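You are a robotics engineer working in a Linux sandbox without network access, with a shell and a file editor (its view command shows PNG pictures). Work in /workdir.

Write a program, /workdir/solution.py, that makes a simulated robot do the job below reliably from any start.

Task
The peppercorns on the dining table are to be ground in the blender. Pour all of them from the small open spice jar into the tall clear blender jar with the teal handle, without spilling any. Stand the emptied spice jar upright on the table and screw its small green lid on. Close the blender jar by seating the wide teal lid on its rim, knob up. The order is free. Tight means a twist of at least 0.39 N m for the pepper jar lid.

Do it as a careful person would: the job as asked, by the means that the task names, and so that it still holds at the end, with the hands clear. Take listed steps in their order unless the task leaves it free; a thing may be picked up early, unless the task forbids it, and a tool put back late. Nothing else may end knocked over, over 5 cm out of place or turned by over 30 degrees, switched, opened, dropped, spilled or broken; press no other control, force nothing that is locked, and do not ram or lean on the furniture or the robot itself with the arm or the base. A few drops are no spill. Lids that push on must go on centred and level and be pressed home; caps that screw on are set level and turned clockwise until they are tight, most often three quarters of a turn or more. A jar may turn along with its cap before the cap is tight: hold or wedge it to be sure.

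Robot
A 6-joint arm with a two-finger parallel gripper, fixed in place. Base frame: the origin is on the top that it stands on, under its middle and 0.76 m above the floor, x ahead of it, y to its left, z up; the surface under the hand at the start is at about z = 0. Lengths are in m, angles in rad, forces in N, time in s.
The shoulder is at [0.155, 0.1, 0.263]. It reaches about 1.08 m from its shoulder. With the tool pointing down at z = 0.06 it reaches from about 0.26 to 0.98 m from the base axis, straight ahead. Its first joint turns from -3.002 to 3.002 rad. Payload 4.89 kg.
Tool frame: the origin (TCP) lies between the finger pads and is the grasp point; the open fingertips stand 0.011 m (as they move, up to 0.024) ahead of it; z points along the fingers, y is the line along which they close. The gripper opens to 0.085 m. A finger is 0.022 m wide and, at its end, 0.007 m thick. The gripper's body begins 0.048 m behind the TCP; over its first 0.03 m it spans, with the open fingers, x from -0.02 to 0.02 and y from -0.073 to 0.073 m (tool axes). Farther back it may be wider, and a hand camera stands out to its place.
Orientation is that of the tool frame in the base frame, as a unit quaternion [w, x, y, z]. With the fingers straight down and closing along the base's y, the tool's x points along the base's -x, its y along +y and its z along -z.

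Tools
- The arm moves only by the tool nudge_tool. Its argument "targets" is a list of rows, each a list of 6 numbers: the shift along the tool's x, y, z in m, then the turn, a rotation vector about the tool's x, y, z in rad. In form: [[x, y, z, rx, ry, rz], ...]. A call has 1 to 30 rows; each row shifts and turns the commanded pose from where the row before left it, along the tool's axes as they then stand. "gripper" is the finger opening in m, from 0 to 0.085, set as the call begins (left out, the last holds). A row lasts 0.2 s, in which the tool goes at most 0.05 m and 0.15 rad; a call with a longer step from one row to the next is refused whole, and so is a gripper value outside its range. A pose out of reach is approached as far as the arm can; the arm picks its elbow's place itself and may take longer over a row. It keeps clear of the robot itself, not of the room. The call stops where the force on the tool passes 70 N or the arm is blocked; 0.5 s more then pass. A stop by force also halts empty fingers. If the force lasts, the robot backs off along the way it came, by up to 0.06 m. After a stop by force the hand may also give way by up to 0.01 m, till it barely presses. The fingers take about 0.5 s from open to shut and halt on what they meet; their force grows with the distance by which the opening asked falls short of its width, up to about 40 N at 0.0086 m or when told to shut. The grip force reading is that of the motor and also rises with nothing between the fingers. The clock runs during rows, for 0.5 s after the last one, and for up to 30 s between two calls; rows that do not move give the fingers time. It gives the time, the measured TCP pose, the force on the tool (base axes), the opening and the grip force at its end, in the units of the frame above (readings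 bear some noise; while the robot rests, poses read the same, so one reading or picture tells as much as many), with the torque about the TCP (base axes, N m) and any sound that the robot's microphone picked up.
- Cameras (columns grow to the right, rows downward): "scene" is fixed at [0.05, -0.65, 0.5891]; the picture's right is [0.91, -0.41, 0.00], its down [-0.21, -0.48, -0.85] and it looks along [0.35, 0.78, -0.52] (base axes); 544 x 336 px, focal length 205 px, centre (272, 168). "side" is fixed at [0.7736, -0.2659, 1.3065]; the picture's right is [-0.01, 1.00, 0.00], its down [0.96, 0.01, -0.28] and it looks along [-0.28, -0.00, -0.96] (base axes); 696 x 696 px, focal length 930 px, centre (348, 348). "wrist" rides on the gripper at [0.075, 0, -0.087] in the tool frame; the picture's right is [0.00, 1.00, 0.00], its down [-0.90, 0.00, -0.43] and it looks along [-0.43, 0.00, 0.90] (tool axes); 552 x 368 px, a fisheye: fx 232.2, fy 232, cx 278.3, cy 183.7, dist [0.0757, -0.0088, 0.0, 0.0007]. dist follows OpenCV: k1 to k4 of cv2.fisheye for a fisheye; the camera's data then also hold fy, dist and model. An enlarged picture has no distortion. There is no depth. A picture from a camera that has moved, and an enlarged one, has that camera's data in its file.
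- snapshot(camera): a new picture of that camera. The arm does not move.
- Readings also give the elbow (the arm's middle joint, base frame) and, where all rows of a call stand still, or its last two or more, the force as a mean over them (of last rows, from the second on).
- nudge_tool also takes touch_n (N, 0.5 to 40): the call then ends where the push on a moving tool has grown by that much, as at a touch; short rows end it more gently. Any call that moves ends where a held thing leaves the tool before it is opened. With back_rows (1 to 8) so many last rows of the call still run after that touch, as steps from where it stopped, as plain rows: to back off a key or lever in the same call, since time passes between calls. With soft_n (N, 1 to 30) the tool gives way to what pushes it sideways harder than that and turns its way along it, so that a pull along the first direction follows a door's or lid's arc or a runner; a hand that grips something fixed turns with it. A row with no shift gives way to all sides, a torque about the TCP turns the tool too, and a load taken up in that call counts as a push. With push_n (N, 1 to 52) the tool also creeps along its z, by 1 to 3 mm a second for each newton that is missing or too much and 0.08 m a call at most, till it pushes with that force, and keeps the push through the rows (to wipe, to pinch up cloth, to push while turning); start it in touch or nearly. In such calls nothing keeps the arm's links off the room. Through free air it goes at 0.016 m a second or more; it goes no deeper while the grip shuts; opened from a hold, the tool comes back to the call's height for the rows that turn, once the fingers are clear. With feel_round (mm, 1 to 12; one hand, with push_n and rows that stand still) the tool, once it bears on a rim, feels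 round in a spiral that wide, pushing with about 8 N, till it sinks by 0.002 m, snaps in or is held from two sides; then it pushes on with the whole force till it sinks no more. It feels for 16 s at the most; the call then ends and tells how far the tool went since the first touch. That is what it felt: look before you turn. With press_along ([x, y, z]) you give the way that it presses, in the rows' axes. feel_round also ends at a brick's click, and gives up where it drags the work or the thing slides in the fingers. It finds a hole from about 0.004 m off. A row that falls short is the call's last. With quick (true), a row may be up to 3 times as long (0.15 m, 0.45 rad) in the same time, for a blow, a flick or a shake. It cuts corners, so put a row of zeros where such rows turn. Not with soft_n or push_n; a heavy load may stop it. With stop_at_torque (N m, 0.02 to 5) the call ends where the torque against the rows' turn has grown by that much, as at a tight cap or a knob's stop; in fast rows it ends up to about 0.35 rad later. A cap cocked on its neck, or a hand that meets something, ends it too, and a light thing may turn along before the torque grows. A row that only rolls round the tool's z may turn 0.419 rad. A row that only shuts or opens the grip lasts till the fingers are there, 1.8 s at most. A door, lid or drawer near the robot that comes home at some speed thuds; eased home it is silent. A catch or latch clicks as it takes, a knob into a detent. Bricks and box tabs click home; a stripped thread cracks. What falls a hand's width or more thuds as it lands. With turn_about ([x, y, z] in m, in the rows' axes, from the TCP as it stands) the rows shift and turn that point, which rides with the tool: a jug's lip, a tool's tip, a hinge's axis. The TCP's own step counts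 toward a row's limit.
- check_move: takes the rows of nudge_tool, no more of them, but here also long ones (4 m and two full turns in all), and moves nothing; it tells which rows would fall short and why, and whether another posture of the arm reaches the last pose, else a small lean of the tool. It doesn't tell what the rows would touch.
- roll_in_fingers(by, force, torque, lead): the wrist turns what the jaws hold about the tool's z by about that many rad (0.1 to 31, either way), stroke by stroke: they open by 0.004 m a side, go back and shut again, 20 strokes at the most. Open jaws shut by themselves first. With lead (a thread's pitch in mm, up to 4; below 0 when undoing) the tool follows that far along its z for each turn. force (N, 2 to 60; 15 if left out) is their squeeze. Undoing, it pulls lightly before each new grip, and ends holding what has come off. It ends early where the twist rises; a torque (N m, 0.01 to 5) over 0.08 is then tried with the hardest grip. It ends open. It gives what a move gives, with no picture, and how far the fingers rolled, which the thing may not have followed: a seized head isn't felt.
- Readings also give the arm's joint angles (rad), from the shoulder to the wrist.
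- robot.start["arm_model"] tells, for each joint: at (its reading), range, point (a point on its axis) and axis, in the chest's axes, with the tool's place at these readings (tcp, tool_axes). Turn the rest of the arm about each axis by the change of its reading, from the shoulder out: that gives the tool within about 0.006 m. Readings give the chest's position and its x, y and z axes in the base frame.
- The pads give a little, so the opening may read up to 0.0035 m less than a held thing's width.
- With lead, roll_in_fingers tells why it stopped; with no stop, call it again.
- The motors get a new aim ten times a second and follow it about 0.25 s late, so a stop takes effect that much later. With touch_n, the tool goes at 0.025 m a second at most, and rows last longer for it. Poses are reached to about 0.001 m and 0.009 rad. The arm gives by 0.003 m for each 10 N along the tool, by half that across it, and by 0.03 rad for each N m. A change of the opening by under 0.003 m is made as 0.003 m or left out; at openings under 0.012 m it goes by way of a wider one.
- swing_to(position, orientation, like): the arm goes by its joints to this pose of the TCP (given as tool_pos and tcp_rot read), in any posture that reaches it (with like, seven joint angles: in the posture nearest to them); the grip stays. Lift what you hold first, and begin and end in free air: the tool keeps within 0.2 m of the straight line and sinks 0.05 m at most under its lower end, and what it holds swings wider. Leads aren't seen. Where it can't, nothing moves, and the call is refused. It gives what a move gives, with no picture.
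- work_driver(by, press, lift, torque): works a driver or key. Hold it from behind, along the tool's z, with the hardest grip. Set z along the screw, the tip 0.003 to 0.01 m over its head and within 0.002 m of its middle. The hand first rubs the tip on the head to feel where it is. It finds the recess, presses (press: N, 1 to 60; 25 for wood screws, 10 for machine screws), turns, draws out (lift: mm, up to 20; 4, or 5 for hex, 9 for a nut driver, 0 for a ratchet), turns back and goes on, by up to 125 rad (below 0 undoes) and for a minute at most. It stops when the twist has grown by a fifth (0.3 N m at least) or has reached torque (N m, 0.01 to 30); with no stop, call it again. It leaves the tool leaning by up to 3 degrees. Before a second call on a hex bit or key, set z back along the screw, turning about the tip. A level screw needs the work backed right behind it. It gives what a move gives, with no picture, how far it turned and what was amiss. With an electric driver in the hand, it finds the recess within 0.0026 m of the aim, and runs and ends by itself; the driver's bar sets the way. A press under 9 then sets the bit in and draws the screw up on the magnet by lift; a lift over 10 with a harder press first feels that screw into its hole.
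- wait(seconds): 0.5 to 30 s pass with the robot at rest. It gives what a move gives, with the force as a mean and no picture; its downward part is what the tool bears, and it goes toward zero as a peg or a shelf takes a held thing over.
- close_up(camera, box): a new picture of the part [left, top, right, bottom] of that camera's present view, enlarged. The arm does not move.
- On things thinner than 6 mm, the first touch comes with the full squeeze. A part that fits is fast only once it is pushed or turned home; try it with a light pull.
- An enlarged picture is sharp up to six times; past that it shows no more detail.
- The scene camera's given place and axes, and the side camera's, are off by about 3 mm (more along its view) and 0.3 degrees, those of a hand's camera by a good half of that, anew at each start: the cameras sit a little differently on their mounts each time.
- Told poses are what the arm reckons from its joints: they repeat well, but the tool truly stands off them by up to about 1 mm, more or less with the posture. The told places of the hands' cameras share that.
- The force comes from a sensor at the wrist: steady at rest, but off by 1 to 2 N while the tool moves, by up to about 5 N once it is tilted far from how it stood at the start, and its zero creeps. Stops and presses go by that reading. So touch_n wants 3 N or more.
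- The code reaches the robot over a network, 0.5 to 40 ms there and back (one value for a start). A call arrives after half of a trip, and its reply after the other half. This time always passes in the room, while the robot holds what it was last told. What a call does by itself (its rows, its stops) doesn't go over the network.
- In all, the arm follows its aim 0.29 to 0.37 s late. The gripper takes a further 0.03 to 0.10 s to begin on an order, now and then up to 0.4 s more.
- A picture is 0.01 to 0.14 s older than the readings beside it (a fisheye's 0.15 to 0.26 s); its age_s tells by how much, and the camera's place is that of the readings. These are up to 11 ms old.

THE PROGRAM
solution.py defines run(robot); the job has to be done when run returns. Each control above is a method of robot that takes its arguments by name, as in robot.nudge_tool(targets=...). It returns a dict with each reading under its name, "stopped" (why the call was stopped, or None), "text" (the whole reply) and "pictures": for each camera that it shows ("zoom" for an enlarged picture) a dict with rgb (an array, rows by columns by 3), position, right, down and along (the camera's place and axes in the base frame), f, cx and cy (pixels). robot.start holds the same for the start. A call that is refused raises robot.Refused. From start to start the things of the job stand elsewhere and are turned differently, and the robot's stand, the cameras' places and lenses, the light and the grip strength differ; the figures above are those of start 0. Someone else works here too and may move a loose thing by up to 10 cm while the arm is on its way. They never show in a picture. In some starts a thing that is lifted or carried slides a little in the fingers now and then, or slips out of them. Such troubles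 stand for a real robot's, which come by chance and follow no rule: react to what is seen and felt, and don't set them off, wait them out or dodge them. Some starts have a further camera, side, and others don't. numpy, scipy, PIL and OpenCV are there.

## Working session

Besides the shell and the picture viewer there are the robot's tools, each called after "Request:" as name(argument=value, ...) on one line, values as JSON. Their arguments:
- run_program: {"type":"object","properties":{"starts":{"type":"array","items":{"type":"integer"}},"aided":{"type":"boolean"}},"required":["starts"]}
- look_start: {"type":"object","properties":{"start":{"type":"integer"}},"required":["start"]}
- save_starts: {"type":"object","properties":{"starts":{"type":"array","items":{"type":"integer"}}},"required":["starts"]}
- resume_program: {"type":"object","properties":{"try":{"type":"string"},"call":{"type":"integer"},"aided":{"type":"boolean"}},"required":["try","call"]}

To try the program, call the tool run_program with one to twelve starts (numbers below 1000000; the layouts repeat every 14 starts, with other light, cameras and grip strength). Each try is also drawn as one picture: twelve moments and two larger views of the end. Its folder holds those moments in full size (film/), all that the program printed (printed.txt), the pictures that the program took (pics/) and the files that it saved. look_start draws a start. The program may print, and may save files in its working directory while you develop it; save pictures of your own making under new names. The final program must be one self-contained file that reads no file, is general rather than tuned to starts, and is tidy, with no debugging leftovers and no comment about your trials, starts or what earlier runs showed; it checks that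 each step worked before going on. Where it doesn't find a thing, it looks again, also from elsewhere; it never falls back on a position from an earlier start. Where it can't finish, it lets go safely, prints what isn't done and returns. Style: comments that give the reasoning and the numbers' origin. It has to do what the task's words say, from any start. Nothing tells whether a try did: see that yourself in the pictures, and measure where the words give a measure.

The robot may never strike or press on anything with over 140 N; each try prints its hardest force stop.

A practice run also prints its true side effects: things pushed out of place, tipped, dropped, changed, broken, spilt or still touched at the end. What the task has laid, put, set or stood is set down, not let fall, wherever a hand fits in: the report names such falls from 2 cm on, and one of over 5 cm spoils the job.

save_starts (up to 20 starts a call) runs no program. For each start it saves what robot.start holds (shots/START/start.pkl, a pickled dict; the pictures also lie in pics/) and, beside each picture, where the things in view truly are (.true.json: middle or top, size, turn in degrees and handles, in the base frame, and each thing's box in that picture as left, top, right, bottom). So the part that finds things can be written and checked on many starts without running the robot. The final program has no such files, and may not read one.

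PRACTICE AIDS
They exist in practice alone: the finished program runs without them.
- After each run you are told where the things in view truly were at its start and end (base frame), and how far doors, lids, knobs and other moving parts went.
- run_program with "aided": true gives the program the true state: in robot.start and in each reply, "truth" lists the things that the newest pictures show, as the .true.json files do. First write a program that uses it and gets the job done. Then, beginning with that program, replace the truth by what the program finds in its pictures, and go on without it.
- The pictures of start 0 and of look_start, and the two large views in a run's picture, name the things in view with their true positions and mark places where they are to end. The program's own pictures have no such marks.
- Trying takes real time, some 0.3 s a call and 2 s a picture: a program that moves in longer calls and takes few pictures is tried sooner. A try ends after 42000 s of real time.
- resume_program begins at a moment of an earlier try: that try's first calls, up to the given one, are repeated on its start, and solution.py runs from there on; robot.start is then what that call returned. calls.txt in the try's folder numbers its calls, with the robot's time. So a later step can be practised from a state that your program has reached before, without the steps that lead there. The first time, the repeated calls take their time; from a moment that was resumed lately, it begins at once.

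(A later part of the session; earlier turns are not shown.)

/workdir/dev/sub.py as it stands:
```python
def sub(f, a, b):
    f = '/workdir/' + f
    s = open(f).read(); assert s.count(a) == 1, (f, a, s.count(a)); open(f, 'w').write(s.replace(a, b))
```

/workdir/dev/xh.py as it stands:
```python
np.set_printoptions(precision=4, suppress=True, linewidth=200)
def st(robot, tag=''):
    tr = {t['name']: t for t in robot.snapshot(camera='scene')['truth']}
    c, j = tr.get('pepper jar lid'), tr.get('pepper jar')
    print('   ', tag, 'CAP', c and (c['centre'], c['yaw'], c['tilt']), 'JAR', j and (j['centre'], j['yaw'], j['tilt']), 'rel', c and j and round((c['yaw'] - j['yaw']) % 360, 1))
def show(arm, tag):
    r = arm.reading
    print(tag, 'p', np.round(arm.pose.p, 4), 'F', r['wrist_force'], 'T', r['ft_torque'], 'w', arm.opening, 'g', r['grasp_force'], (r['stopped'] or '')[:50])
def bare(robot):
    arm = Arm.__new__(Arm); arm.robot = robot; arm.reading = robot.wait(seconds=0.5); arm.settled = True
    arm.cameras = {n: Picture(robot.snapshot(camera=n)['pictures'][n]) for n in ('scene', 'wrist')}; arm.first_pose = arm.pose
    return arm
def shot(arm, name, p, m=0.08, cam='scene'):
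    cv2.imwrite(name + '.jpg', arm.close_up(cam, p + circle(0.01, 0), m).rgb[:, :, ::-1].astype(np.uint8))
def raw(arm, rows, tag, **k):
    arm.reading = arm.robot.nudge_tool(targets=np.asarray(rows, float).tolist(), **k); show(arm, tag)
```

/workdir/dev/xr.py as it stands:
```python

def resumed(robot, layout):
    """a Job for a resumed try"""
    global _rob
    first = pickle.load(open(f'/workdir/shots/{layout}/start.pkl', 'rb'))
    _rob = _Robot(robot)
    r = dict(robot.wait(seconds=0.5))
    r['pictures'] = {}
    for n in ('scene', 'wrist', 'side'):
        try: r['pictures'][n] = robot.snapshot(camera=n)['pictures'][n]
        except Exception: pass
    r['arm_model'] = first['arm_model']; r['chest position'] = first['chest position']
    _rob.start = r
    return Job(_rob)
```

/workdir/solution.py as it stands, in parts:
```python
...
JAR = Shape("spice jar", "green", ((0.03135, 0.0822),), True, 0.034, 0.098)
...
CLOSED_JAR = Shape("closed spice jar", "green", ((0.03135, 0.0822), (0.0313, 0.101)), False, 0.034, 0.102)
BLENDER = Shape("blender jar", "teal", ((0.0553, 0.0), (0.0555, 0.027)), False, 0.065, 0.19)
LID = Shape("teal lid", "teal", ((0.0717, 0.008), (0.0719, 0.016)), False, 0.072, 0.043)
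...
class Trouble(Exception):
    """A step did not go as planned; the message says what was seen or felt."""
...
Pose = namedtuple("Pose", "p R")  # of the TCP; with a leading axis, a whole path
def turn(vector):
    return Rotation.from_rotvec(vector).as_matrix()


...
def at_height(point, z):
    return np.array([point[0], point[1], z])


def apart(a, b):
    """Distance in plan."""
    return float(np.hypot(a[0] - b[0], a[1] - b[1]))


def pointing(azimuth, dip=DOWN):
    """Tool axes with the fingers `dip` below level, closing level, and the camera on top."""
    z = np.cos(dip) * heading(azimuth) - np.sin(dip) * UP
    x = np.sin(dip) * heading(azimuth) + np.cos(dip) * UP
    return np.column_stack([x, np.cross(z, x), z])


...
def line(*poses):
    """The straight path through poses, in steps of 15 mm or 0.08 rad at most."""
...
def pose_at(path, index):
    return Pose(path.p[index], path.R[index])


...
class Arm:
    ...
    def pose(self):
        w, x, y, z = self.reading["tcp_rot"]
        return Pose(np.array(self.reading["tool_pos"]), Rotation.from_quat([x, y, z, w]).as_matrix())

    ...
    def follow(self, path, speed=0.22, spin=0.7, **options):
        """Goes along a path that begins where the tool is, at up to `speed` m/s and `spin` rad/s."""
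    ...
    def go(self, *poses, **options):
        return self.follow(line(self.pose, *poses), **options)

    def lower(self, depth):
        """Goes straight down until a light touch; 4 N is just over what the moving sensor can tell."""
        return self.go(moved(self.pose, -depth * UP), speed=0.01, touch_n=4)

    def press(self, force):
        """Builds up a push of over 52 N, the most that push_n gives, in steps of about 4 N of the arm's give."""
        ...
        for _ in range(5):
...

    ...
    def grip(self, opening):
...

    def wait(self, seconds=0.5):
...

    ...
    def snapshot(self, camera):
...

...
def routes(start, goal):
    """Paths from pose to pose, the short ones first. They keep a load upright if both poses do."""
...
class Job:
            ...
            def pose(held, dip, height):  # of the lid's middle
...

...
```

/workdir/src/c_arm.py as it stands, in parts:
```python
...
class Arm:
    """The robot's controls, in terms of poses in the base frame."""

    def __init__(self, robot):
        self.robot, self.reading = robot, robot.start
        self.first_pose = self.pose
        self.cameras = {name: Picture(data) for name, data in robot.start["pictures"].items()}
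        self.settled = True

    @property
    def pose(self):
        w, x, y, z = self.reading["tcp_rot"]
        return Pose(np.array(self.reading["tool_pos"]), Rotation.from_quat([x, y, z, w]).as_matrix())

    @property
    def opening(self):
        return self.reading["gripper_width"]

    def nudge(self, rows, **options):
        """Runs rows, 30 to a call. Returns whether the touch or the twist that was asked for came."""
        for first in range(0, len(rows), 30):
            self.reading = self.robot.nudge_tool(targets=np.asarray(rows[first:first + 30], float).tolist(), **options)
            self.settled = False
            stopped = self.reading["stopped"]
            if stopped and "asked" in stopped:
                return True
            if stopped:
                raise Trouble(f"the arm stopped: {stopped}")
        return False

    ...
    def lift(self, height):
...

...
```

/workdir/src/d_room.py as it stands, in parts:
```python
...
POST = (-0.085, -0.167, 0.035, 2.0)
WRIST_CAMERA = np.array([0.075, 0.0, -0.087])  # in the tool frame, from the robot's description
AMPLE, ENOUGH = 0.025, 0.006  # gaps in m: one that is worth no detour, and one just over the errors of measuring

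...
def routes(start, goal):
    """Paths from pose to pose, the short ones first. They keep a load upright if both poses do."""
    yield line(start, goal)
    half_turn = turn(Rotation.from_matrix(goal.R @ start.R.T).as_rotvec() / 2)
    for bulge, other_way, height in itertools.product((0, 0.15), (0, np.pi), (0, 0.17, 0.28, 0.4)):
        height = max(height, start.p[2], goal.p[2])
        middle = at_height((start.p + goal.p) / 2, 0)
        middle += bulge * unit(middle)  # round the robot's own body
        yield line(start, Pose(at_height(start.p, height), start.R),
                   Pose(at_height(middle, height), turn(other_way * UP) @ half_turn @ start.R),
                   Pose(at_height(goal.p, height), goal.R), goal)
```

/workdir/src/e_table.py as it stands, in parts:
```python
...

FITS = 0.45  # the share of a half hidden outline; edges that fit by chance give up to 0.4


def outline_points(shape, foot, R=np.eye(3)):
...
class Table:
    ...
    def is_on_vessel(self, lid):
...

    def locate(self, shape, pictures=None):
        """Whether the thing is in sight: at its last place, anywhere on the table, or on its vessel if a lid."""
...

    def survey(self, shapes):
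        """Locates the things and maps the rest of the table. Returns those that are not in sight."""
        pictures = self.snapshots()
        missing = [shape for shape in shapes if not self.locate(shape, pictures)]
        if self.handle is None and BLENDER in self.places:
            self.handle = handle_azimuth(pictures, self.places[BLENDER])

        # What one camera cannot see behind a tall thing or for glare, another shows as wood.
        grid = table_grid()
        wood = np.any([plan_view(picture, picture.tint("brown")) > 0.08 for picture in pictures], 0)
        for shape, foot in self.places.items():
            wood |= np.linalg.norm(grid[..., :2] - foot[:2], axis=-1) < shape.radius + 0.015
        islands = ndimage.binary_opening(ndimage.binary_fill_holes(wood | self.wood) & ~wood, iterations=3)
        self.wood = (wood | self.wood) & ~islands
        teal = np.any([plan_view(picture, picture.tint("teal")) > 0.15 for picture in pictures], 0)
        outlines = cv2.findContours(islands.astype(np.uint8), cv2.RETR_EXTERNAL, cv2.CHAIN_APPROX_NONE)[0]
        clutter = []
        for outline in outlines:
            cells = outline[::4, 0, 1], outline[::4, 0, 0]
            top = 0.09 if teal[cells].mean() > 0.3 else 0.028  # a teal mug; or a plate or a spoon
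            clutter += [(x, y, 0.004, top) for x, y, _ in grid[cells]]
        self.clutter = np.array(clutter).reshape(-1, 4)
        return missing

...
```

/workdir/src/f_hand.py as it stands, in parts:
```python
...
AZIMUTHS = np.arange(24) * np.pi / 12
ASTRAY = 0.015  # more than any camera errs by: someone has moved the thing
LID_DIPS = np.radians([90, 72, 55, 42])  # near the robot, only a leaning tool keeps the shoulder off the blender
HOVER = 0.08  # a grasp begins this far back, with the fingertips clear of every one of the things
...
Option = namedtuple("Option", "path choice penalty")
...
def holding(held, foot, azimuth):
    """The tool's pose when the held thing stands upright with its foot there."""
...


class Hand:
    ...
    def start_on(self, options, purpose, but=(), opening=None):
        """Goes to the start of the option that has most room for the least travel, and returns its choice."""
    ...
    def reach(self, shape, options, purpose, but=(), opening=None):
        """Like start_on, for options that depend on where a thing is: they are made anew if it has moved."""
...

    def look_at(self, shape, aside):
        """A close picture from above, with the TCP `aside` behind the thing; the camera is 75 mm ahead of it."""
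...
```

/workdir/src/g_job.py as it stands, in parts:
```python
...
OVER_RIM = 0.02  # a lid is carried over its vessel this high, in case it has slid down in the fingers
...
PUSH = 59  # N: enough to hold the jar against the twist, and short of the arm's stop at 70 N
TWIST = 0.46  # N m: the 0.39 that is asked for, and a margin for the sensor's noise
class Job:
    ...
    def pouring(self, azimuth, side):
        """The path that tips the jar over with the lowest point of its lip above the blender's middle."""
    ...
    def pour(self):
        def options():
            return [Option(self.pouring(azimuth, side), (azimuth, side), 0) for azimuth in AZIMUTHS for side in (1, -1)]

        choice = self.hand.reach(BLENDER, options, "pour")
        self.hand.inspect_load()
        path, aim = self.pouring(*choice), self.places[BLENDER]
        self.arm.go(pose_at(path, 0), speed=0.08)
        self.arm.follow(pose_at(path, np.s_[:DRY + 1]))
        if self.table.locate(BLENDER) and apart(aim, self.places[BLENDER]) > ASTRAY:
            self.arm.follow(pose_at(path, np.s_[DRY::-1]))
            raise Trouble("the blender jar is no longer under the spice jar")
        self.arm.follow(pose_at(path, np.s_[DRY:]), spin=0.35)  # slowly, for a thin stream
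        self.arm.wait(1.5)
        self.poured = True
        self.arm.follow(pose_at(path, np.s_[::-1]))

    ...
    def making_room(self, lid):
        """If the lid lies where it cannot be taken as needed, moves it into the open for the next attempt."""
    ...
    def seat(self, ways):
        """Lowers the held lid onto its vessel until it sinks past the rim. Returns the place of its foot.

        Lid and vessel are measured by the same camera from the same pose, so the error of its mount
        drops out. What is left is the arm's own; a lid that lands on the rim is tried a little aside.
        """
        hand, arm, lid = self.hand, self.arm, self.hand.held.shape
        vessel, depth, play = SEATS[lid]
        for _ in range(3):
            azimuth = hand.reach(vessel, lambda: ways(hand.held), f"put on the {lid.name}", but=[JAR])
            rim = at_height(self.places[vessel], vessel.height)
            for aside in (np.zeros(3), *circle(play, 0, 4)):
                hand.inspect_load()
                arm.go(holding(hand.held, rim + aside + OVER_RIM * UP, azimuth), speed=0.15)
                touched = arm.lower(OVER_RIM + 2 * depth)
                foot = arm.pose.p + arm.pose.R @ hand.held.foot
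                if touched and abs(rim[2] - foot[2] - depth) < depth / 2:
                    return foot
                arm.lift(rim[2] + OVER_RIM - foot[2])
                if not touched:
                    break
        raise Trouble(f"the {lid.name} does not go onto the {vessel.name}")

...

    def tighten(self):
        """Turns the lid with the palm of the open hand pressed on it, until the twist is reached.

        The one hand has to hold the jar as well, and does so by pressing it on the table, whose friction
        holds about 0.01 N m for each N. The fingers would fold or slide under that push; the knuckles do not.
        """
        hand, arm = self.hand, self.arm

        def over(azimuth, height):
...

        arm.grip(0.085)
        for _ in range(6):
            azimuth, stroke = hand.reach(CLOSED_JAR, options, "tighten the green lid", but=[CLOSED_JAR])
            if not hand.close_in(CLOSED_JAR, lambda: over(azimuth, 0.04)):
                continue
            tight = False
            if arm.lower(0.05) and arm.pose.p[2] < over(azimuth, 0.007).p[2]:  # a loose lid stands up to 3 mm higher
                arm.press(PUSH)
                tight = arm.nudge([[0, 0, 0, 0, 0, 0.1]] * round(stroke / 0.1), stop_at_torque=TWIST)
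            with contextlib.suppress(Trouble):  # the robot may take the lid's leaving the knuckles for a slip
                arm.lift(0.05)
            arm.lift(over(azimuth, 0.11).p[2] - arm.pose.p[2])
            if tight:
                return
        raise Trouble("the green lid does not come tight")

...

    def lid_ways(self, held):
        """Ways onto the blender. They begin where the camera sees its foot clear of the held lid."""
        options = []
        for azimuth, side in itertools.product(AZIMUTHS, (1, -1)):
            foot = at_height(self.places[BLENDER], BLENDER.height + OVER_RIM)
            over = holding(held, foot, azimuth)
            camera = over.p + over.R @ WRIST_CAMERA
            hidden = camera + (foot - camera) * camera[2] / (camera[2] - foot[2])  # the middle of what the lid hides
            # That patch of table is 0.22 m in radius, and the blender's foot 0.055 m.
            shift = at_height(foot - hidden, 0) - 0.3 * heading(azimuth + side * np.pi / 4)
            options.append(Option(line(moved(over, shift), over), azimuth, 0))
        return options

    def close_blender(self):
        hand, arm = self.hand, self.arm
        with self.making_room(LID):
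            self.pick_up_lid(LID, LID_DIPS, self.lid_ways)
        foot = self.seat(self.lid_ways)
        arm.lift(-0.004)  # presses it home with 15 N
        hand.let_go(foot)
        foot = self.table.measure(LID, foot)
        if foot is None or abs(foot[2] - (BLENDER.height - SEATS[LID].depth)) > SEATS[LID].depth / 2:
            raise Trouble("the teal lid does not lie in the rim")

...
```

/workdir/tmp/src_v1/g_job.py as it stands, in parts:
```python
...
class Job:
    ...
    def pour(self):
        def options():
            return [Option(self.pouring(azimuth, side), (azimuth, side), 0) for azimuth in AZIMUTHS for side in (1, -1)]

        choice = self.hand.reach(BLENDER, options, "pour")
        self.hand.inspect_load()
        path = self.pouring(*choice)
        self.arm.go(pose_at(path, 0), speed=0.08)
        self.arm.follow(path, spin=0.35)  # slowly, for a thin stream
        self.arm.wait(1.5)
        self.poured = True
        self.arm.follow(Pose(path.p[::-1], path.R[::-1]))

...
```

View /workdir/runs/018_start38/film.png

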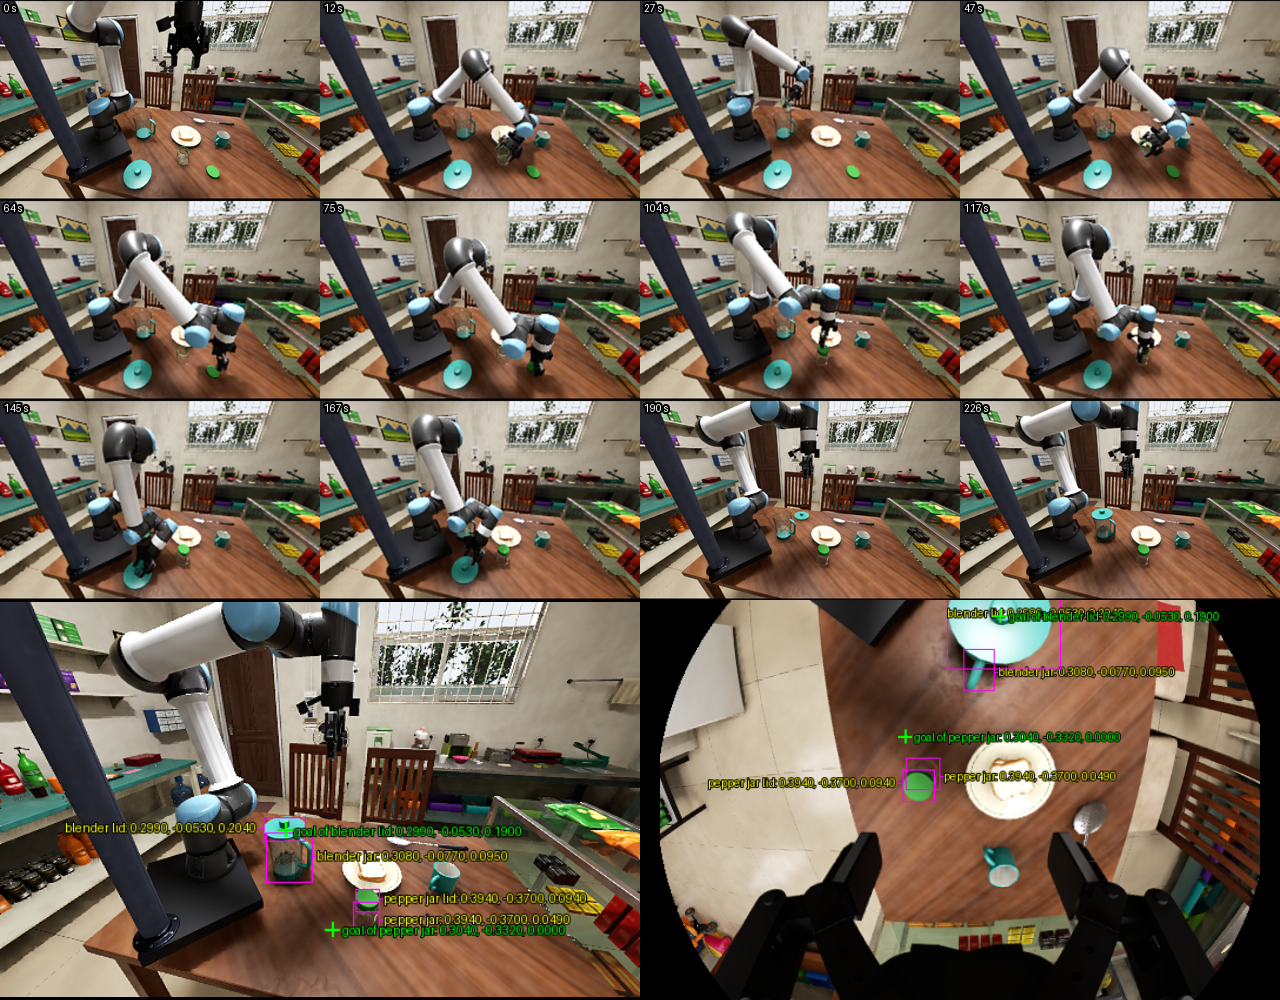

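```bash
cd /workdir && grep -E "^13[1-5] " runs/018_start38/log.txt | cut -c1-260; cat > dev/x5.py <<'EOF'
def lidrel(robot, arm, tag):
    tr = {t['name']: t for t in robot.snapshot(camera='wrist')['truth']}
    l = tr.get('blender lid')
    if l: print(tag, 't', arm.reading['clock'], 'p', np.round(arm.pose.p, 3), 'lid in tool', np.round((np.array(l['centre']) - arm.pose.p) @ arm.pose.R * 1000), 'tilt', l['tilt'], 'w', arm.opening, 'g', arm.reading['grasp_force'])
    else: print(tag, 'no lid', arm.opening)
def run(robot):
    arm = bare(robot); lidrel(robot, arm, 'start')
    here = arm.pose
    goal = Pose(np.array([0.5613, 0.0933, 0.2545]), pointing(np.radians(255), np.radians(55)))
    path = list(routes(here, goal))[1]
    n = len(path.p)
    for i in range(0, n - 1, 4):
        try: arm.follow(pose_at(path, np.s_[i:i + 5]), speed=0.15)
        except Trouble as e: print(e); break
        lidrel(robot, arm, i)
    for i in range(6):
        arm.wait(1); lidrel(robot, arm, 'w')
EOF
cat src/*.py dev/xh.py dev/x5.py > solution.py
```

```text
131 t=174.8 nudge_tool {'n': 2} p [0.1916, -0.297, 0.0733] F [-1.4, 0.4, -1.4] T [-0.04, -0.06, 0.04] w 0.0357 q [-1.17  0.34  0.    2.44  2.51  2.13 -1.09]  joints allow a turn about the tool's z of=[4.014, -1.92]
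132 t=175.8 wait {'seconds': 0.5} p [0.1916, -0.2971, 0.0731] F [-1.7, 0.3, -1.4] T [-0.03, -0.09, 0.03] w 0.0357 q [-1.17  0.34  0.    2.44  2.51  2.13 -1.09] 
133 close_up {'camera': 'wrist', 'box': [137, 88, 420, 368]}
134 t=182.0 nudge_tool {'n': 24} p [0.5613, 0.0933, 0.2545] F [-2.2, 1.5, -0.4] T [-0.22, -0.19, 0.23] w 0.0 q [ 0.17  0.3   0.    1.77  1.79  2.11 -1.06] stopped in row 24: the held thing left the tool; the commanded pose is now the measured one heard: thud j
135 t=183.8 nudge_tool {'gripper': 0.085, 'n': 3} p [0.5612, 0.0932, 0.2545] F [-2.3, 1.4, -0.5] T [-0.23, -0.21, 0.25] w 0.0853 q [ 0.17  0.3   0.    1.77  1.79  2.11 -1.06]  joints allow a turn about the tool's z of=[4.014, -1.92]
```

Request:
resume_program(try="018_start38", call=133, aided=true)

```text
start 38: the program ran to its end; ended at 199 s after 39 calls; force stops 0; side effects: blender lid was dropped, not set down; picture: runs/019_start38/film.png
truly, at the start (base frame, m): pepper jar middle [0.395, -0.37, 0.049], turned 76.0 degrees; blender jar middle [0.308, -0.077, 0.095], turned -69.0 degrees; dining table top [0.304, -0.332, 0.0], turned 135.0 degrees; blender lid middle [0.146, -0.298, 0.022], turned 148.0 degrees; blender jar rim top [0.299, -0.053, 0.19], turned -69.0 degrees
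truly, at the end (base frame, m): pepper jar middle [0.394, -0.37, 0.049], turned 49.0 degrees; blender jar middle [0.308, -0.077, 0.095], turned -69.0 degrees; dining table top [0.304, -0.332, 0.0], turned 135.0 degrees; blender lid middle [0.554, 0.076, 0.022], turned -132.0 degrees; blender jar rim top [0.299, -0.053, 0.19], turned -69.0 degrees; slice of bread middle [0.554, -0.241, 0.022]; slice of bread middle [0.554, -0.241, 0.01]; melamine plate middle [0.554, -0.243, 0.012], turned 135.0 degrees
start t 176.9 p [ 0.192 -0.297  0.073] lid in tool [-9.  0. 21.] tilt 0 w 0.0357 g 22.4
0 t 178.1 p [ 0.192 -0.297  0.129] lid in tool [-9. -0. 21.] tilt 0 w 0.0357 g 23.2
4 t 179.1 p [ 0.192 -0.297  0.185] lid in tool [-13.   0.  26.] tilt 0 w 0.0348 g 22.6
8 t 180.2 p [ 0.192 -0.297  0.241] lid in tool [-16.  -0.  30.] tilt 0 w 0.0348 g 23.3
12 t 181.3 p [ 0.224 -0.265  0.254] lid in tool [-15.   0.  30.] tilt 0 w 0.0348 g 22.7
16 t 182.3 p [ 0.264 -0.222  0.254] lid in tool [-16.  -0.  30.] tilt 0 w 0.0348 g 22.3
20 t 183.4 p [ 0.305 -0.178  0.255] lid in tool [-16.  -0.  30.] tilt 0 w 0.0348 g 22.5
24 t 184.5 p [ 0.346 -0.135  0.255] lid in tool [-19.   0.  35.] tilt 1 w 0.0345 g 22.5
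28 t 185.5 p [ 0.388 -0.092  0.255] lid in tool [-19.   0.  35.] tilt 0 w 0.0345 g 22.9
32 t 186.6 p [ 0.429 -0.048  0.255] lid in tool [-20.  -0.  34.] tilt 1 w 0.0345 g 22.9
36 t 187.7 p [ 0.47  -0.005  0.255] lid in tool [-21.  -0.  36.] tilt 1 w 0.0339 g 22.6
40 t 188.8 p [0.512 0.038 0.254] lid in tool [-21.  -0.  36.] tilt 1 w 0.0339 g 22.9
the arm stopped: stopped in row 2: the held thing left the tool; the commanded pose is now the measured one
w t 191.3 p [0.553 0.082 0.255] lid in tool [-129.   -4.  194.] tilt 0 w 0.0 g 16.3
w t 192.8 p [0.553 0.082 0.255] lid in tool [-129.   -4.  194.] tilt 0 w 0.0 g 17.1
w t 194.4 p [0.553 0.082 0.255] lid in tool [-129.   -4.  194.] tilt 0 w 0.0 g 16.5
w t 196.0 p [0.553 0.082 0.255] lid in tool [-129.   -4.  194.] tilt 0 w 0.0 g 16.5
w t 197.5 p [0.553 0.082 0.255] lid in tool [-129.   -4.  194.] tilt 0 w 0.0 g 16.7
w t 199.1 p [0.553 0.082 0.255] lid in tool [-129.   -4.  194.] tilt 0 w 0.0 g 16.1
```

```bash
cd /workdir && cat > dev/slides.py <<'EOF'
import sys,re,numpy as np
for d in sys.argv[1:]:
    out=[]; t=0; cur=None; w=0
    for l in open(d+'/log.txt'):
        m=re.match(r'(\d+) t=([\d.]+) (\w+) (\{.*?\}) p \[(.*?)\].* w ([\d.]+)',l)
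        if m:
            t=float(m.group(2)); w=float(m.group(6)); z=float(m.group(5).split(',')[2])
            if "'gripper': 0.0," in l and w>0.02: cur=[{True:'LID'}.get(w<0.045,'JAR' if w>0.065 else 'CAP')]; t0=t; out.append(cur)
            elif "'gripper'" in l and cur: cur.append('end%.0fs'%(t-t0)); cur=None
            elif 'left the tool' in l and cur: cur.append('OUT@%.0fs z%.2f'%(t-t0,z)); cur=None
        m=re.match(r'\s+FIT (.*) guess \[(.*?)\] -> \[(.*?)\] tilt ([\d.]+)',l)
        if m and cur and {'LID':'teal lid','JAR':'spice jar','CAP':'green lid'}[cur[0]]==m.group(1):
            g,p=(np.array(m.group(i).split(),float) for i in (2,3))
            if g[2]>0.01: cur.append('%.0fs:%+.0f'%(t-t0,(p-g)[2]*1000))
    print(d[5:], ' | '.join(' '.join(c) for c in out))
EOF
python dev/slides.py runs/014* runs/016* runs/018*
```

```text
014_start14 JAR 2s:-2 OUT@4s z0.27 | JAR 2s:-2 8s:-2 33s:-2 end39s | CAP 2s:-1 5s:-1 end23s | LID 2s:-4 11s:-6 end20s
014_start15 JAR 2s:+2 8s:+2 33s:+2 end38s | CAP 2s:+2 6s:+3 end24s | LID 2s:+3 6s:+2 end15s
014_start17 JAR 2s:-2 8s:-1 33s:-1 end39s | CAP 2s:-1 6s:-1 end22s | LID 2s:-7 6s:-3 end16s
014_start18 JAR 2s:+0 8s:-1 33s:-1 end39s | CAP 2s:+0 6s:+1 12s:+1 end28s | LID 3s:-1 6s:+0 end16s
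014_start24 JAR 2s:-2 8s:-3 32s:-1 end38s | CAP 2s:-1 6s:+0 12s:-2 end31s | LID 3s:-3 10s:-3 end20s
014_start26 JAR 2s:+0 8s:+0 31s:-0 end37s | CAP 2s:-2 5s:-1 end20s
016_start17 JAR 2s:-1 8s:-1 33s:-1 end39s | CAP 2s:-2 5s:-1 end21s | LID 2s:-3 5s:-2 end15s
016_start18 JAR 2s:+0 8s:-1 33s:-0 end39s | CAP 2s:+0 6s:+1 end21s | LID OUT@2s z0.08 | LID 3s:-1 6s:-0 end16s
016_start26 JAR 2s:-0 8s:+0 31s:+0 end37s | CAP 2s:-3 5s:-1 12s:-3 end28s | LID 2s:-2 9s:-2 end18s
018_start28 JAR 2s:-1 8s:-2 33s:+2 end39s | CAP 2s:-3 5s:-2 12s:-3 end27s | LID 3s:-3 7s:-3 end18s
018_start29 JAR 2s:-2 8s:-1 33s:-2 end38s | CAP 2s:-1 6s:-1 12s:+1 19s:-1 end34s | LID 3s:-2 6s:-1 end15s
018_start30 JAR 2s:+3 8s:+2 33s:+2 end38s | CAP 2s:+3 OUT@4s z0.14 | CAP 2s:+3 5s:+4 end22s | LID 2s:+3 6s:+3 end15s
018_start31 JAR 2s:+1 8s:+1 33s:+1 end39s | CAP 2s:+0 5s:+2 end21s | LID 2s:+1 6s:+1 end16s
018_start32 JAR 2s:-2 8s:-2 34s:-2 end40s | CAP 2s:-4 6s:-3 end22s | LID 3s:-4 6s:-3 end16s
018_start33 JAR 2s:+0 8s:+2 33s:-0 end39s | CAP 2s:-1 5s:+0 end21s | LID 2s:-0 6s:-1 end14s
018_start34 JAR 2s:+2 7s:+2 31s:+2 end36s | CAP 2s:+1 5s:+2 end23s | LID 2s:+1 5s:+1 end15s
018_start35 JAR 2s:-3 8s:-3 32s:-2 end38s | CAP 2s:-1 8s:-1 end24s | LID 2s:-2 5s:-2 end14s
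018_start36 JAR 2s:+2 7s:+2 31s:+2 end36s | CAP 2s:+1 5s:+2 end21s | LID 3s:+0 6s:+0 end16s
018_start37 JAR 2s:+3 8s:+2 32s:+5 end38s | CAP 2s:+3 5s:+3 end21s | LID 2s:+2 OUT@4s z0.24 | LID 2s:+1 OUT@4s z0.20 | LID 2s:+2 OUT@4s z0.20 | LID 2s:+1 5s:+1 end15s
018_start38 JAR 2s:+0 8s:+1 32s:+8 end38s | CAP 2s:-2 5s:-1 end24s | LID 2s:-0 OUT@5s z0.25 | LID 2s:-1 OUT@8s z0.25 | LID 2s:-2 5s:-3 end14s
018_start39 JAR 2s:+1 8s:+2 32s:+1 end38s | CAP 2s:-1 8s:-1 end24s | LID 2s:-2 6s:-2 end15s
```

```bash
cd /workdir && cat > dev/x6.py <<'EOF'
def run(robot):
    arm = bare(robot); show(arm, 'start'); st(robot)
    R0 = arm.pose.R
    for opening in (0.078, 0.074, 0.080, 0.078):
        print('=== opening', opening)
        tr = {t['name']: t for t in robot.snapshot(camera='scene')['truth']}
        c = np.array(tr['pepper jar']['centre'])
        arm.go(Pose(at_height(c, 0.08), R0), speed=0.05)
        arm.grip(opening); show(arm, 'grip')
        arm.lower(0.04); show(arm, 'touch')
        arm.press(59); show(arm, 'press')
        raw(arm, [[0, 0, 0, 0, 0, 0.1]] * 30, 'turn', stop_at_torque=0.46); st(robot)
        arm.grip(0.085); show(arm, 'open')
        for i in range(2):
            raw(arm, [[0, 0, -0.008, 0, 0, 0]], 'lift'); st(robot)
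EOF
cat src/*.py dev/xh.py dev/x6.py > solution.py
```

```text
(no output)
```

Request:
resume_program(try="018_start28", call=87, aided=true)

```text
start 28: the program ran to its end; ended at 210 s after 63 calls; force stops 0; side effects: pepper jar/cap is still touched; picture: runs/020_start28/film.png
truly, at the start (base frame, m): pepper jar middle [0.396, -0.359, 0.049], turned -67.0 degrees; blender jar middle [0.328, -0.024, 0.095], turned 8.0 degrees; dining table top [0.304, -0.332, 0.0], turned 135.0 degrees; blender lid middle [0.09, -0.288, 0.022], turned -129.0 degrees; blender jar rim top [0.303, -0.028, 0.19], turned 8.0 degrees
truly, at the end (base frame, m): pepper jar middle [0.41, -0.378, 0.065], turned 150.0 degrees; blender jar middle [0.328, -0.024, 0.095], turned 8.0 degrees; dining table top [0.304, -0.332, 0.0], turned 135.0 degrees; blender lid middle [0.09, -0.288, 0.022], turned -129.0 degrees; blender jar rim top [0.303, -0.028, 0.19], turned 8.0 degrees; pepper jar lid middle [0.41, -0.378, 0.11], turned 120.0 degrees; slice of bread middle [0.524, -0.212, 0.022]; melamine plate middle [0.524, -0.213, 0.012], turned 135.0 degrees; slice of bread middle [0.525, -0.212, 0.01]; mug middle [0.661, -0.395, 0.043], turned 175.0 degrees
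 0.4028 -0.3688  0.0553] F [0.0, -0.5, 0.0] T [0.06, -0.02, 0.01] w 0.085 g 0.1 
lift p [ 0.4025 -0.3682  0.0636] F [-0.1, -0.4, -0.3] T [0.04, -0.02, -0.01] w 0.085 g 0.1 
     CAP ([0.404, -0.368, 0.094], 154.0, 0) JAR ([0.404, -0.368, 0.049], -176.0, 0) rel 330.0
lift p [ 0.4025 -0.3683  0.0715] F [0.0, -0.2, -0.2] T [0.02, -0.02, -0.02] w 0.085 g 0.0 
     CAP ([0.404, -0.368, 0.094], 154.0, 0) JAR ([0.404, -0.368, 0.049], -176.0, 0) rel 330.0
=== opening 0.08
grip p [ 0.4045 -0.3678  0.0799] F [0.2, -0.4, 0.0] T [0.06, 0.02, 0.0] w 0.0803 g 0.1 
touch p [ 0.4045 -0.368   0.0596] F [-0.3, 0.1, 1.0] T [-0.02, -0.03, 0.0] w 0.0803 g 0.4 stopped in row 14: the force on the tool changed b
press p [ 0.4062 -0.3729  0.0546] F [-4.5, 5.3, 60.4] T [-0.91, 0.79, -0.12] w 0.085 g 11.3 
turn p [ 0.407  -0.3776  0.0548] F [-0.1, -0.2, 4.7] T [0.07, 0.13, -0.05] w 0.0846 g 7.5 stopped in row 5: the torque grew by the amount as
     CAP ([0.406, -0.376, 0.094], 135.0, 1) JAR ([0.407, -0.376, 0.049], 165.0, 1) rel 330.0
open p [ 0.4069 -0.378   0.0548] F [-0.9, -0.5, 2.5] T [0.01, 0.04, -0.02] w 0.085 g 0.5 
lift p [ 0.4073 -0.3768  0.0618] F [0.0, -0.4, -0.3] T [0.03, 0.0, -0.02] w 0.085 g 0.2 
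     CAP ([0.407, -0.376, 0.094], 135.0, 0) JAR ([0.407, -0.376, 0.049], 165.0, 0) rel 330.0
lift p [ 0.4071 -0.3766  0.0702] F [0.0, -0.4, -0.2] T [0.03, -0.01, -0.01] w 0.085 g 0.1 
     CAP ([0.407, -0.376, 0.094], 135.0, 0) JAR ([0.407, -0.376, 0.049], 165.0, 0) rel 330.0
=== opening 0.078
grip p [ 0.4076 -0.376   0.0797] F [0.1, -0.4, -0.5] T [0.05, 0.0, 0.0] w 0.0784 g 0.2 
touch p [ 0.4076 -0.3768  0.0592] F [0.2, -0.1, -0.5] T [0.0, 0.04, 0.02] w 0.0788 g 0.7 stopped in row 14: the force on the tool changed b
press p [ 0.4095 -0.3796  0.0548] F [-4.4, 8.2, 61.0] T [0.03, -0.35, 0.01] w 0.085 g 25.0 
turn p [ 0.4108 -0.3814  0.0547] F [-0.2, 0.7, 4.3] T [0.05, 0.03, -0.04] w 0.085 g 24.5 stopped in row 4: the torque grew by the amount as
     CAP ([0.41, -0.378, 0.094], 120.0, 0) JAR ([0.41, -0.378, 0.049], 150.0, 0) rel 330.0
open p [ 0.411  -0.3816  0.0542] F [-0.3, 0.2, 0.2] T [-0.01, -0.05, 0.01] w 0.0866 g 0.9 
lift p [ 0.4108 -0.3815  0.062 ] F [0.0, -0.1, -0.5] T [0.0, -0.01, -0.01] w 0.0862 g 0.5 
     CAP ([0.41, -0.378, 0.102], 120.0, 0) JAR ([0.41, -0.378, 0.057], 150.0, 0) rel 330.0
lift p [ 0.4108 -0.381   0.0699] F [0.0, -0.1, -0.6] T [0.0, 0.0, 0.0] w 0.0862 g 0.0 
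     CAP ([0.41, -0.378, 0.11], 120.0, 0) JAR ([0.41, -0.378, 0.065], 150.0, 0) rel 330.0
```

```bash
cd /workdir && cat runs/020_start28/printed.txt | cut -c1-170
```

```text
start p [ 0.4003 -0.3631  0.0954] F [0.1, -0.4, 0.1] T [0.05, -0.01, -0.01] w 0.085 g 0.0 
     CAP ([0.4, -0.362, 0.095], -36.0, 0) JAR ([0.4, -0.362, 0.049], -108.0, 0) rel 72.0
=== opening 0.078
grip p [ 0.3998 -0.3622  0.0796] F [0.1, -0.3, 0.1] T [0.04, 0.0, 0.01] w 0.0784 g 0.0 
touch p [ 0.3998 -0.3623  0.0597] F [0.0, -0.2, 0.0] T [0.0, 0.0, 0.02] w 0.0792 g 1.5 stopped in row 13: the force on the tool changed b
press p [ 0.4018 -0.3648  0.0558] F [-5.8, 6.5, 60.5] T [0.44, -0.44, 0.09] w 0.0846 g 24.8 
turn p [ 0.402  -0.3672  0.0544] F [-2.9, -0.2, 52.7] T [0.19, 0.02, 0.5] w 0.085 g 24.1 
     CAP ([0.403, -0.367, 0.094], 153.0, 0) JAR ([0.403, -0.367, 0.049], 180.0, 0) rel 333.0
open p [ 0.4021 -0.3673  0.0546] F [0.1, -0.5, -0.2] T [0.06, -0.01, 0.01] w 0.085 g 0.5 
lift p [ 0.4019 -0.3664  0.0535] F [3.4, -4.7, 28.3] T [0.28, 0.21, 0.04] w 0.087 g 2.7 
     CAP ([0.402, -0.367, 0.094], 152.0, 0) JAR ([0.402, -0.367, 0.049], 179.0, 0) rel 333.0
lift p [ 0.401  -0.3651  0.0538] F [1.2, -4.3, 12.0] T [0.04, 0.13, 0.04] w 0.0874 g 1.9 
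     CAP ([0.402, -0.366, 0.095], 152.0, 1) JAR ([0.402, -0.366, 0.049], 179.0, 1) rel 333.0
=== opening 0.074
grip p [ 0.4008 -0.364   0.0756] F [-0.1, -0.4, -0.6] T [0.04, -0.02, -0.01] w 0.0819 g 24.7 
touch p [ 0.4008 -0.3637  0.0568] F [-0.1, -0.3, 1.0] T [0.02, -0.01, 0.01] w 0.0819 g 24.2 stopped in row 12: the force on the tool changed b
press p [ 0.4023 -0.3656  0.0565] F [-7.8, 8.2, 59.2] T [0.33, -0.56, 0.05] w 0.0819 g 24.7 
turn p [ 0.4028 -0.3686  0.056 ] F [0.3, 0.0, 2.4] T [0.05, 0.0, 0.0] w 0.0823 g 25.1 stopped in row 30: the torque grew by the amount a
     CAP ([0.404, -0.368, 0.094], 154.0, 0) JAR ([0.404, -0.368, 0.049], -176.0, 0) rel 330.0
open p [ 0.4028 -0.3688  0.0553] F [0.0, -0.5, 0.0] T [0.06, -0.02, 0.01] w 0.085 g 0.1 
lift p [ 0.4025 -0.3682  0.0636] F [-0.1, -0.4, -0.3] T [0.04, -0.02, -0.01] w 0.085 g 0.1 
     CAP ([0.404, -0.368, 0.094], 154.0, 0) JAR ([0.404, -0.368, 0.049], -176.0, 0) rel 330.0
lift p [ 0.4025 -0.3683  0.0715] F [0.0, -0.2, -0.2] T [0.02, -0.02, -0.02] w 0.085 g 0.0 
     CAP ([0.404, -0.368, 0.094], 154.0, 0) JAR ([0.404, -0.368, 0.049], -176.0, 0) rel 330.0
=== opening 0.08
grip p [ 0.4045 -0.3678  0.0799] F [0.2, -0.4, 0.0] T [0.06, 0.02, 0.0] w 0.0803 g 0.1 
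touch p [ 0.4045 -0.368   0.0596] F [-0.3, 0.1, 1.0] T [-0.02, -0.03, 0.0] w 0.0803 g 0.4 stopped in row 14: the force on the tool changed b
press p [ 0.4062 -0.3729  0.0546] F [-4.5, 5.3, 60.4] T [-0.91, 0.79, -0.12] w 0.085 g 11.3 
turn p [ 0.407  -0.3776  0.0548] F [-0.1, -0.2, 4.7] T [0.07, 0.13, -0.05] w 0.0846 g 7.5 stopped in row 5: the torque grew by the amount as
     CAP ([0.406, -0.376, 0.094], 135.0, 1) JAR ([0.407, -0.376, 0.049], 165.0, 1) rel 330.0
open p [ 0.4069 -0.378   0.0548] F [-0.9, -0.5, 2.5] T [0.01, 0.04, -0.02] w 0.085 g 0.5 
lift p [ 0.4073 -0.3768  0.0618] F [0.0, -0.4, -0.3] T [0.03, 0.0, -0.02] w 0.085 g 0.2 
     CAP ([0.407, -0.376, 0.094], 135.0, 0) JAR ([0.407, -0.376, 0.049], 165.0, 0) rel 330.0
lift p [ 0.4071 -0.3766  0.0702] F [0.0, -0.4, -0.2] T [0.03, -0.01, -0.01] w 0.085 g 0.1 
     CAP ([0.407, -0.376, 0.094], 135.0, 0) JAR ([0.407, -0.376, 0.049], 165.0, 0) rel 330.0
=== opening 0.078
grip p [ 0.4076 -0.376   0.0797] F [0.1, -0.4, -0.5] T [0.05, 0.0, 0.0] w 0.0784 g 0.2 
touch p [ 0.4076 -0.3768  0.0592] F [0.2, -0.1, -0.5] T [0.0, 0.04, 0.02] w 0.0788 g 0.7 stopped in row 14: the force on the tool changed b
press p [ 0.4095 -0.3796  0.0548] F [-4.4, 8.2, 61.0] T [0.03, -0.35, 0.01] w 0.085 g 25.0 
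turn p [ 0.4108 -0.3814  0.0547] F [-0.2, 0.7, 4.3] T [0.05, 0.03, -0.04] w 0.085 g 24.5 stopped in row 4: the torque grew by the amount as
     CAP ([0.41, -0.378, 0.094], 120.0, 0) JAR ([0.41, -0.378, 0.049], 150.0, 0) rel 330.0
open p [ 0.411  -0.3816  0.0542] F [-0.3, 0.2, 0.2] T [-0.01, -0.05, 0.01] w 0.0866 g 0.9 
lift p [ 0.4108 -0.3815  0.062 ] F [0.0, -0.1, -0.5] T [0.0, -0.01, -0.01] w 0.0862 g 0.5 
     CAP ([0.41, -0.378, 0.102], 120.0, 0) JAR ([0.41, -0.378, 0.057], 150.0, 0) rel 330.0
lift p [ 0.4108 -0.381   0.0699] F [0.0, -0.1, -0.6] T [0.0, 0.0, 0.0] w 0.0862 g 0.0 
     CAP ([0.41, -0.378, 0.11], 120.0, 0) JAR ([0.41, -0.378, 0.065], 150.0, 0) rel 330.0
```

```bash
cd /workdir && python - <<'EOF'
exec(open('/workdir/dev/sub.py').read())
sub('src/c_arm.py', '''    def nudge(self, rows, **options):''', '''    @property
    def twist(self):
        """The torque about the upright; turning a lid clockwise makes it positive."""
        return self.reading["ft_torque"][2]

    def nudge(self, rows, **options):''')

sub('src/d_room.py', '''    yield line(start, goal)
    half_turn = turn(Rotation.from_matrix(goal.R @ start.R.T).as_rotvec() / 2)
''', '''    half_turn = turn(Rotation.from_matrix(goal.R @ start.R.T).as_rotvec() / 2)
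    yield line(start, goal)
    yield line(start, Pose(at_height((start.p + goal.p) / 2, max(start.p[2], goal.p[2])), half_turn @ start.R), goal)
''')
sub('src/d_room.py', '''WRIST_CAMERA = np.array([0.075, 0.0, -0.087])  # in the tool frame, from the robot's description
''', '')

sub('src/g_job.py', '''        Lid and vessel are measured by the same camera from the same pose, so the error of its mount
        drops out. What is left is the arm's own; a lid that lands on the rim is tried a little aside.
        """''', '''        Lid and vessel are both measured by the wrist camera, so most of the error of its mount drops
        out. For what is left, a lid that lands on the rim is tried a little aside.
        """''')
sub('src/g_job.py', '''            azimuth = hand.reach(vessel, lambda: ways(hand.held), f"put on the {lid.name}", but=[JAR])
            rim = at_height(self.places[vessel], vessel.height)
''', '''            azimuth = hand.start_on(ways(hand.held), f"put on the {lid.name}", but=[JAR])
            if self.table.is_seen_elsewhere(vessel):
                continue
            rim = at_height(self.places[vessel], vessel.height)
''')
sub('src/g_job.py', '''        path, aim = self.pouring(*choice), self.places[BLENDER]
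''', '''        path = self.pouring(*choice)
''')
sub('src/g_job.py', '''        if self.table.locate(BLENDER) and apart(aim, self.places[BLENDER]) > ASTRAY:
''', '''        if self.table.is_seen_elsewhere(BLENDER):
''')
sub('src/f_hand.py', '''ASTRAY = 0.015  # more than any camera errs by: someone has moved the thing
''', '')
sub('src/e_table.py', '''edges that fit by chance give up to 0.4
''', '''edges that fit by chance give up to 0.4
ASTRAY = 0.015  # more than any camera errs by: someone has moved the thing
''')
sub('src/e_table.py', '''    def survey(self, shapes):''', '''    def is_seen_elsewhere(self, shape):
        before = self.places[shape]
        return self.locate(shape) and apart(before, self.places[shape]) > ASTRAY

    def survey(self, shapes):''')

s = open('/workdir/src/g_job.py').read()
a = s.index('    def lid_ways(self, held):'); b = s.index('    def close_blender(self):')
s = s[:a] + '''    def lid_ways(self, held):
        """Ways onto the blender. They go straight there: on a long way the knob could slide out of the fingers."""
        foot = at_height(self.places[BLENDER], BLENDER.height + OVER_RIM)
        return [Option(line(holding(held, foot, azimuth)), azimuth, 0) for azimuth in AZIMUTHS]

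''' + s[b:]
open('/workdir/src/g_job.py', 'w').write(s)
sub('src/g_job.py', '''        with self.making_room(LID):
''', '''        if not self.table.is_on_vessel(LID):
            hand.look_at(BLENDER, 0.075)  # now, since the lid will hide it
        with self.making_room(LID):
''')
sub('src/g_job.py', '''                arm.press(PUSH)
                tight = arm.nudge([[0, 0, 0, 0, 0, 0.1]] * round(stroke / 0.1), stop_at_torque=TWIST)
            with contextlib.suppress(Trouble):  # the robot may take the lid's leaving the knuckles for a slip
                arm.lift(0.05)
            arm.lift(''', '''                unloaded = arm.twist
                arm.press(PUSH)
                tight = arm.nudge([[0, 0, 0, 0, 0, 0.1]] * round(stroke / 0.1), stop_at_torque=TWIST + unloaded - arm.twist)
                self.unwedge(wide)
            arm.lift(''')
sub('src/g_job.py', '''        arm.grip(0.085)
        for _ in range(6):
''', '''        arm.grip(0.085)
        wide = arm.opening
        for _ in range(6):
''')
sub('src/g_job.py', '''    def tighten(self):''', '''    def unwedge(self, wide):
        """A lid that was pressed between the knuckles holds them over `wide` open, and would come up with them.

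        With the hand just clear of its push, shutting them a little drives the lid out.
        """
        for _ in range(4):
            with contextlib.suppress(Trouble):  # the robot may take the lid's coming free for a slip
                self.arm.nudge(np.zeros((5, 6)), push_n=2)
                self.arm.lift(0.005)
            self.arm.grip(0.074)
            self.arm.grip(0.085)
            if self.arm.opening < wide + 0.0005:
                return
        raise Trouble("the green lid sticks between the knuckles")

    def tighten(self):''')
EOF
cat > dev/x7.py <<'EOF'
def run(robot):
    job = resumed(robot, LAYOUT); arm = job.arm
    tr = {t['name']: t for t in robot.snapshot(camera='scene')['truth']}
    job.things = [LID, CLOSED_JAR, BLENDER]; job.poured = True
    job.places[CLOSED_JAR] = at_height(tr['pepper jar']['centre'], 0); job.home = job.places[CLOSED_JAR]
    job.places[BLENDER] = at_height(tr['blender jar rim']['top'], 0); job.table.handle = np.radians(tr['blender jar rim']['yaw'])
    un = job.unwedge
    def unwedge(wide):
        show(arm, 'turned'); st(robot); un(wide); show(arm, 'freed'); st(robot)
        raw(arm, [[0, 0, -0.012, 0, 0, 0]], 'lift'); st(robot)
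    job.unwedge = unwedge
    for i in range(4):
        job.tighten()
EOF
./mk.sh "dev/xr.py dev/xh.py dev/x7.py"; echo "LAYOUT=0" >> solution.py
```

```text
1338 solution.py
```

Request:
resume_program(try="018_start28", call=81, aided=true)

```text
start 28: the program ran to its end; ended at 242 s after 103 calls; force stops 0; side effects: none; picture: runs/021_start28/film.png
truly, at the start (base frame, m): pepper jar middle [0.396, -0.359, 0.049], turned -67.0 degrees; blender jar middle [0.328, -0.024, 0.095], turned 8.0 degrees; dining table top [0.304, -0.332, 0.0], turned 135.0 degrees; blender lid middle [0.09, -0.288, 0.022], turned -129.0 degrees; blender jar rim top [0.303, -0.028, 0.19], turned 8.0 degrees
truly, at the end (base frame, m): pepper jar middle [0.409, -0.371, 0.049], turned -124.0 degrees; blender jar middle [0.328, -0.024, 0.095], turned 8.0 degrees; dining table top [0.304, -0.332, 0.0], turned 135.0 degrees; blender lid middle [0.09, -0.288, 0.022], turned -129.0 degrees; blender jar rim top [0.303, -0.028, 0.19], turned 8.0 degrees; pepper jar lid middle [0.409, -0.371, 0.094], turned -158.0 degrees; slice of bread middle [0.524, -0.212, 0.022]; slice of bread middle [0.525, -0.212, 0.01]; melamine plate middle [0.524, -0.213, 0.012], turned 135.0 degrees; mug middle [0.661, -0.395, 0.043], turned 175.0 degrees
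turned p [ 0.4009 -0.3657  0.0534] F [-0.3, 0.2, 4.5] T [0.05, 0.02, -0.04] w 0.0874 g 3.0 stopped in row 20: the torque grew by the amount a
     CAP ([0.403, -0.364, 0.094], -144.0, 0) JAR ([0.403, -0.364, 0.049], -111.0, 0) rel 327.0
freed p [ 0.4011 -0.3659  0.0579] F [0.0, 0.1, -0.3] T [-0.02, 0.0, -0.03] w 0.085 g 0.1 
     CAP ([0.403, -0.365, 0.094], -144.0, 0) JAR ([0.403, -0.365, 0.049], -111.0, 0) rel 327.0
lift p [ 0.4009 -0.3646  0.0696] F [0.4, -0.3, -0.3] T [0.04, 0.04, -0.02] w 0.085 g 0.0 
     CAP ([0.403, -0.365, 0.094], -144.0, 0) JAR ([0.403, -0.365, 0.049], -111.0, 0) rel 327.0
turned p [ 0.4067 -0.3702  0.0535] F [-0.4, 0.5, 5.3] T [0.05, 0.01, -0.05] w 0.0874 g 2.6 stopped in row 3: the torque grew by the amount as
     CAP ([0.406, -0.368, 0.094], -150.0, 0) JAR ([0.406, -0.368, 0.049], -116.0, 0) rel 326.0
freed p [ 0.4068 -0.3701  0.058 ] F [0.0, 0.1, -0.2] T [0.0, -0.01, -0.02] w 0.085 g 0.2 
     CAP ([0.405, -0.369, 0.094], -150.0, 0) JAR ([0.405, -0.369, 0.049], -116.0, 0) rel 326.0
lift p [ 0.4067 -0.3697  0.07  ] F [-0.3, -0.5, -0.4] T [0.06, -0.06, -0.02] w 0.085 g 0.0 
     CAP ([0.405, -0.369, 0.094], -150.0, 0) JAR ([0.405, -0.369, 0.049], -116.0, 0) rel 326.0
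turned p [ 0.4089 -0.373   0.0535] F [0.1, 0.1, 4.8] T [0.05, 0.04, -0.06] w 0.0877 g 2.9 stopped in row 3: the torque grew by the amount as
     CAP ([0.407, -0.37, 0.094], -154.0, 0) JAR ([0.407, -0.37, 0.049], -120.0, 0) rel 326.0
freed p [ 0.4088 -0.3727  0.058 ] F [0.1, -0.3, 0.0] T [0.04, -0.01, 0.0] w 0.085 g 0.1 
     CAP ([0.407, -0.37, 0.094], -154.0, 0) JAR ([0.407, -0.37, 0.049], -120.0, 0) rel 326.0
lift p [ 0.4087 -0.3727  0.0698] F [0.1, -0.2, -0.2] T [0.02, 0.0, -0.02] w 0.085 g 0.1 
     CAP ([0.407, -0.37, 0.094], -154.0, 0) JAR ([0.407, -0.37, 0.049], -120.0, 0) rel 326.0
turned p [ 0.4114 -0.3739  0.0535] F [0.4, 0.3, 5.7] T [0.05, 0.03, -0.08] w 0.0877 g 2.6 stopped in row 3: the torque grew by the amount as
     CAP ([0.409, -0.371, 0.094], -158.0, 0) JAR ([0.409, -0.371, 0.049], -124.0, 0) rel 326.0
freed p [ 0.4114 -0.3737  0.0577] F [0.2, -0.3, -0.2] T [0.04, 0.03, -0.01] w 0.085 g 0.0 
     CAP ([0.409, -0.371, 0.094], -158.0, 0) JAR ([0.409, -0.371, 0.049], -124.0, 0) rel 326.0
lift p [ 0.4106 -0.3735  0.0691] F [0.0, -0.3, -0.4] T [0.02, 0.0, -0.02] w 0.085 g 0.0 
     CAP ([0.409, -0.371, 0.094], -158.0, 0) JAR ([0.409, -0.371, 0.049], -124.0, 0) rel 326.0
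```

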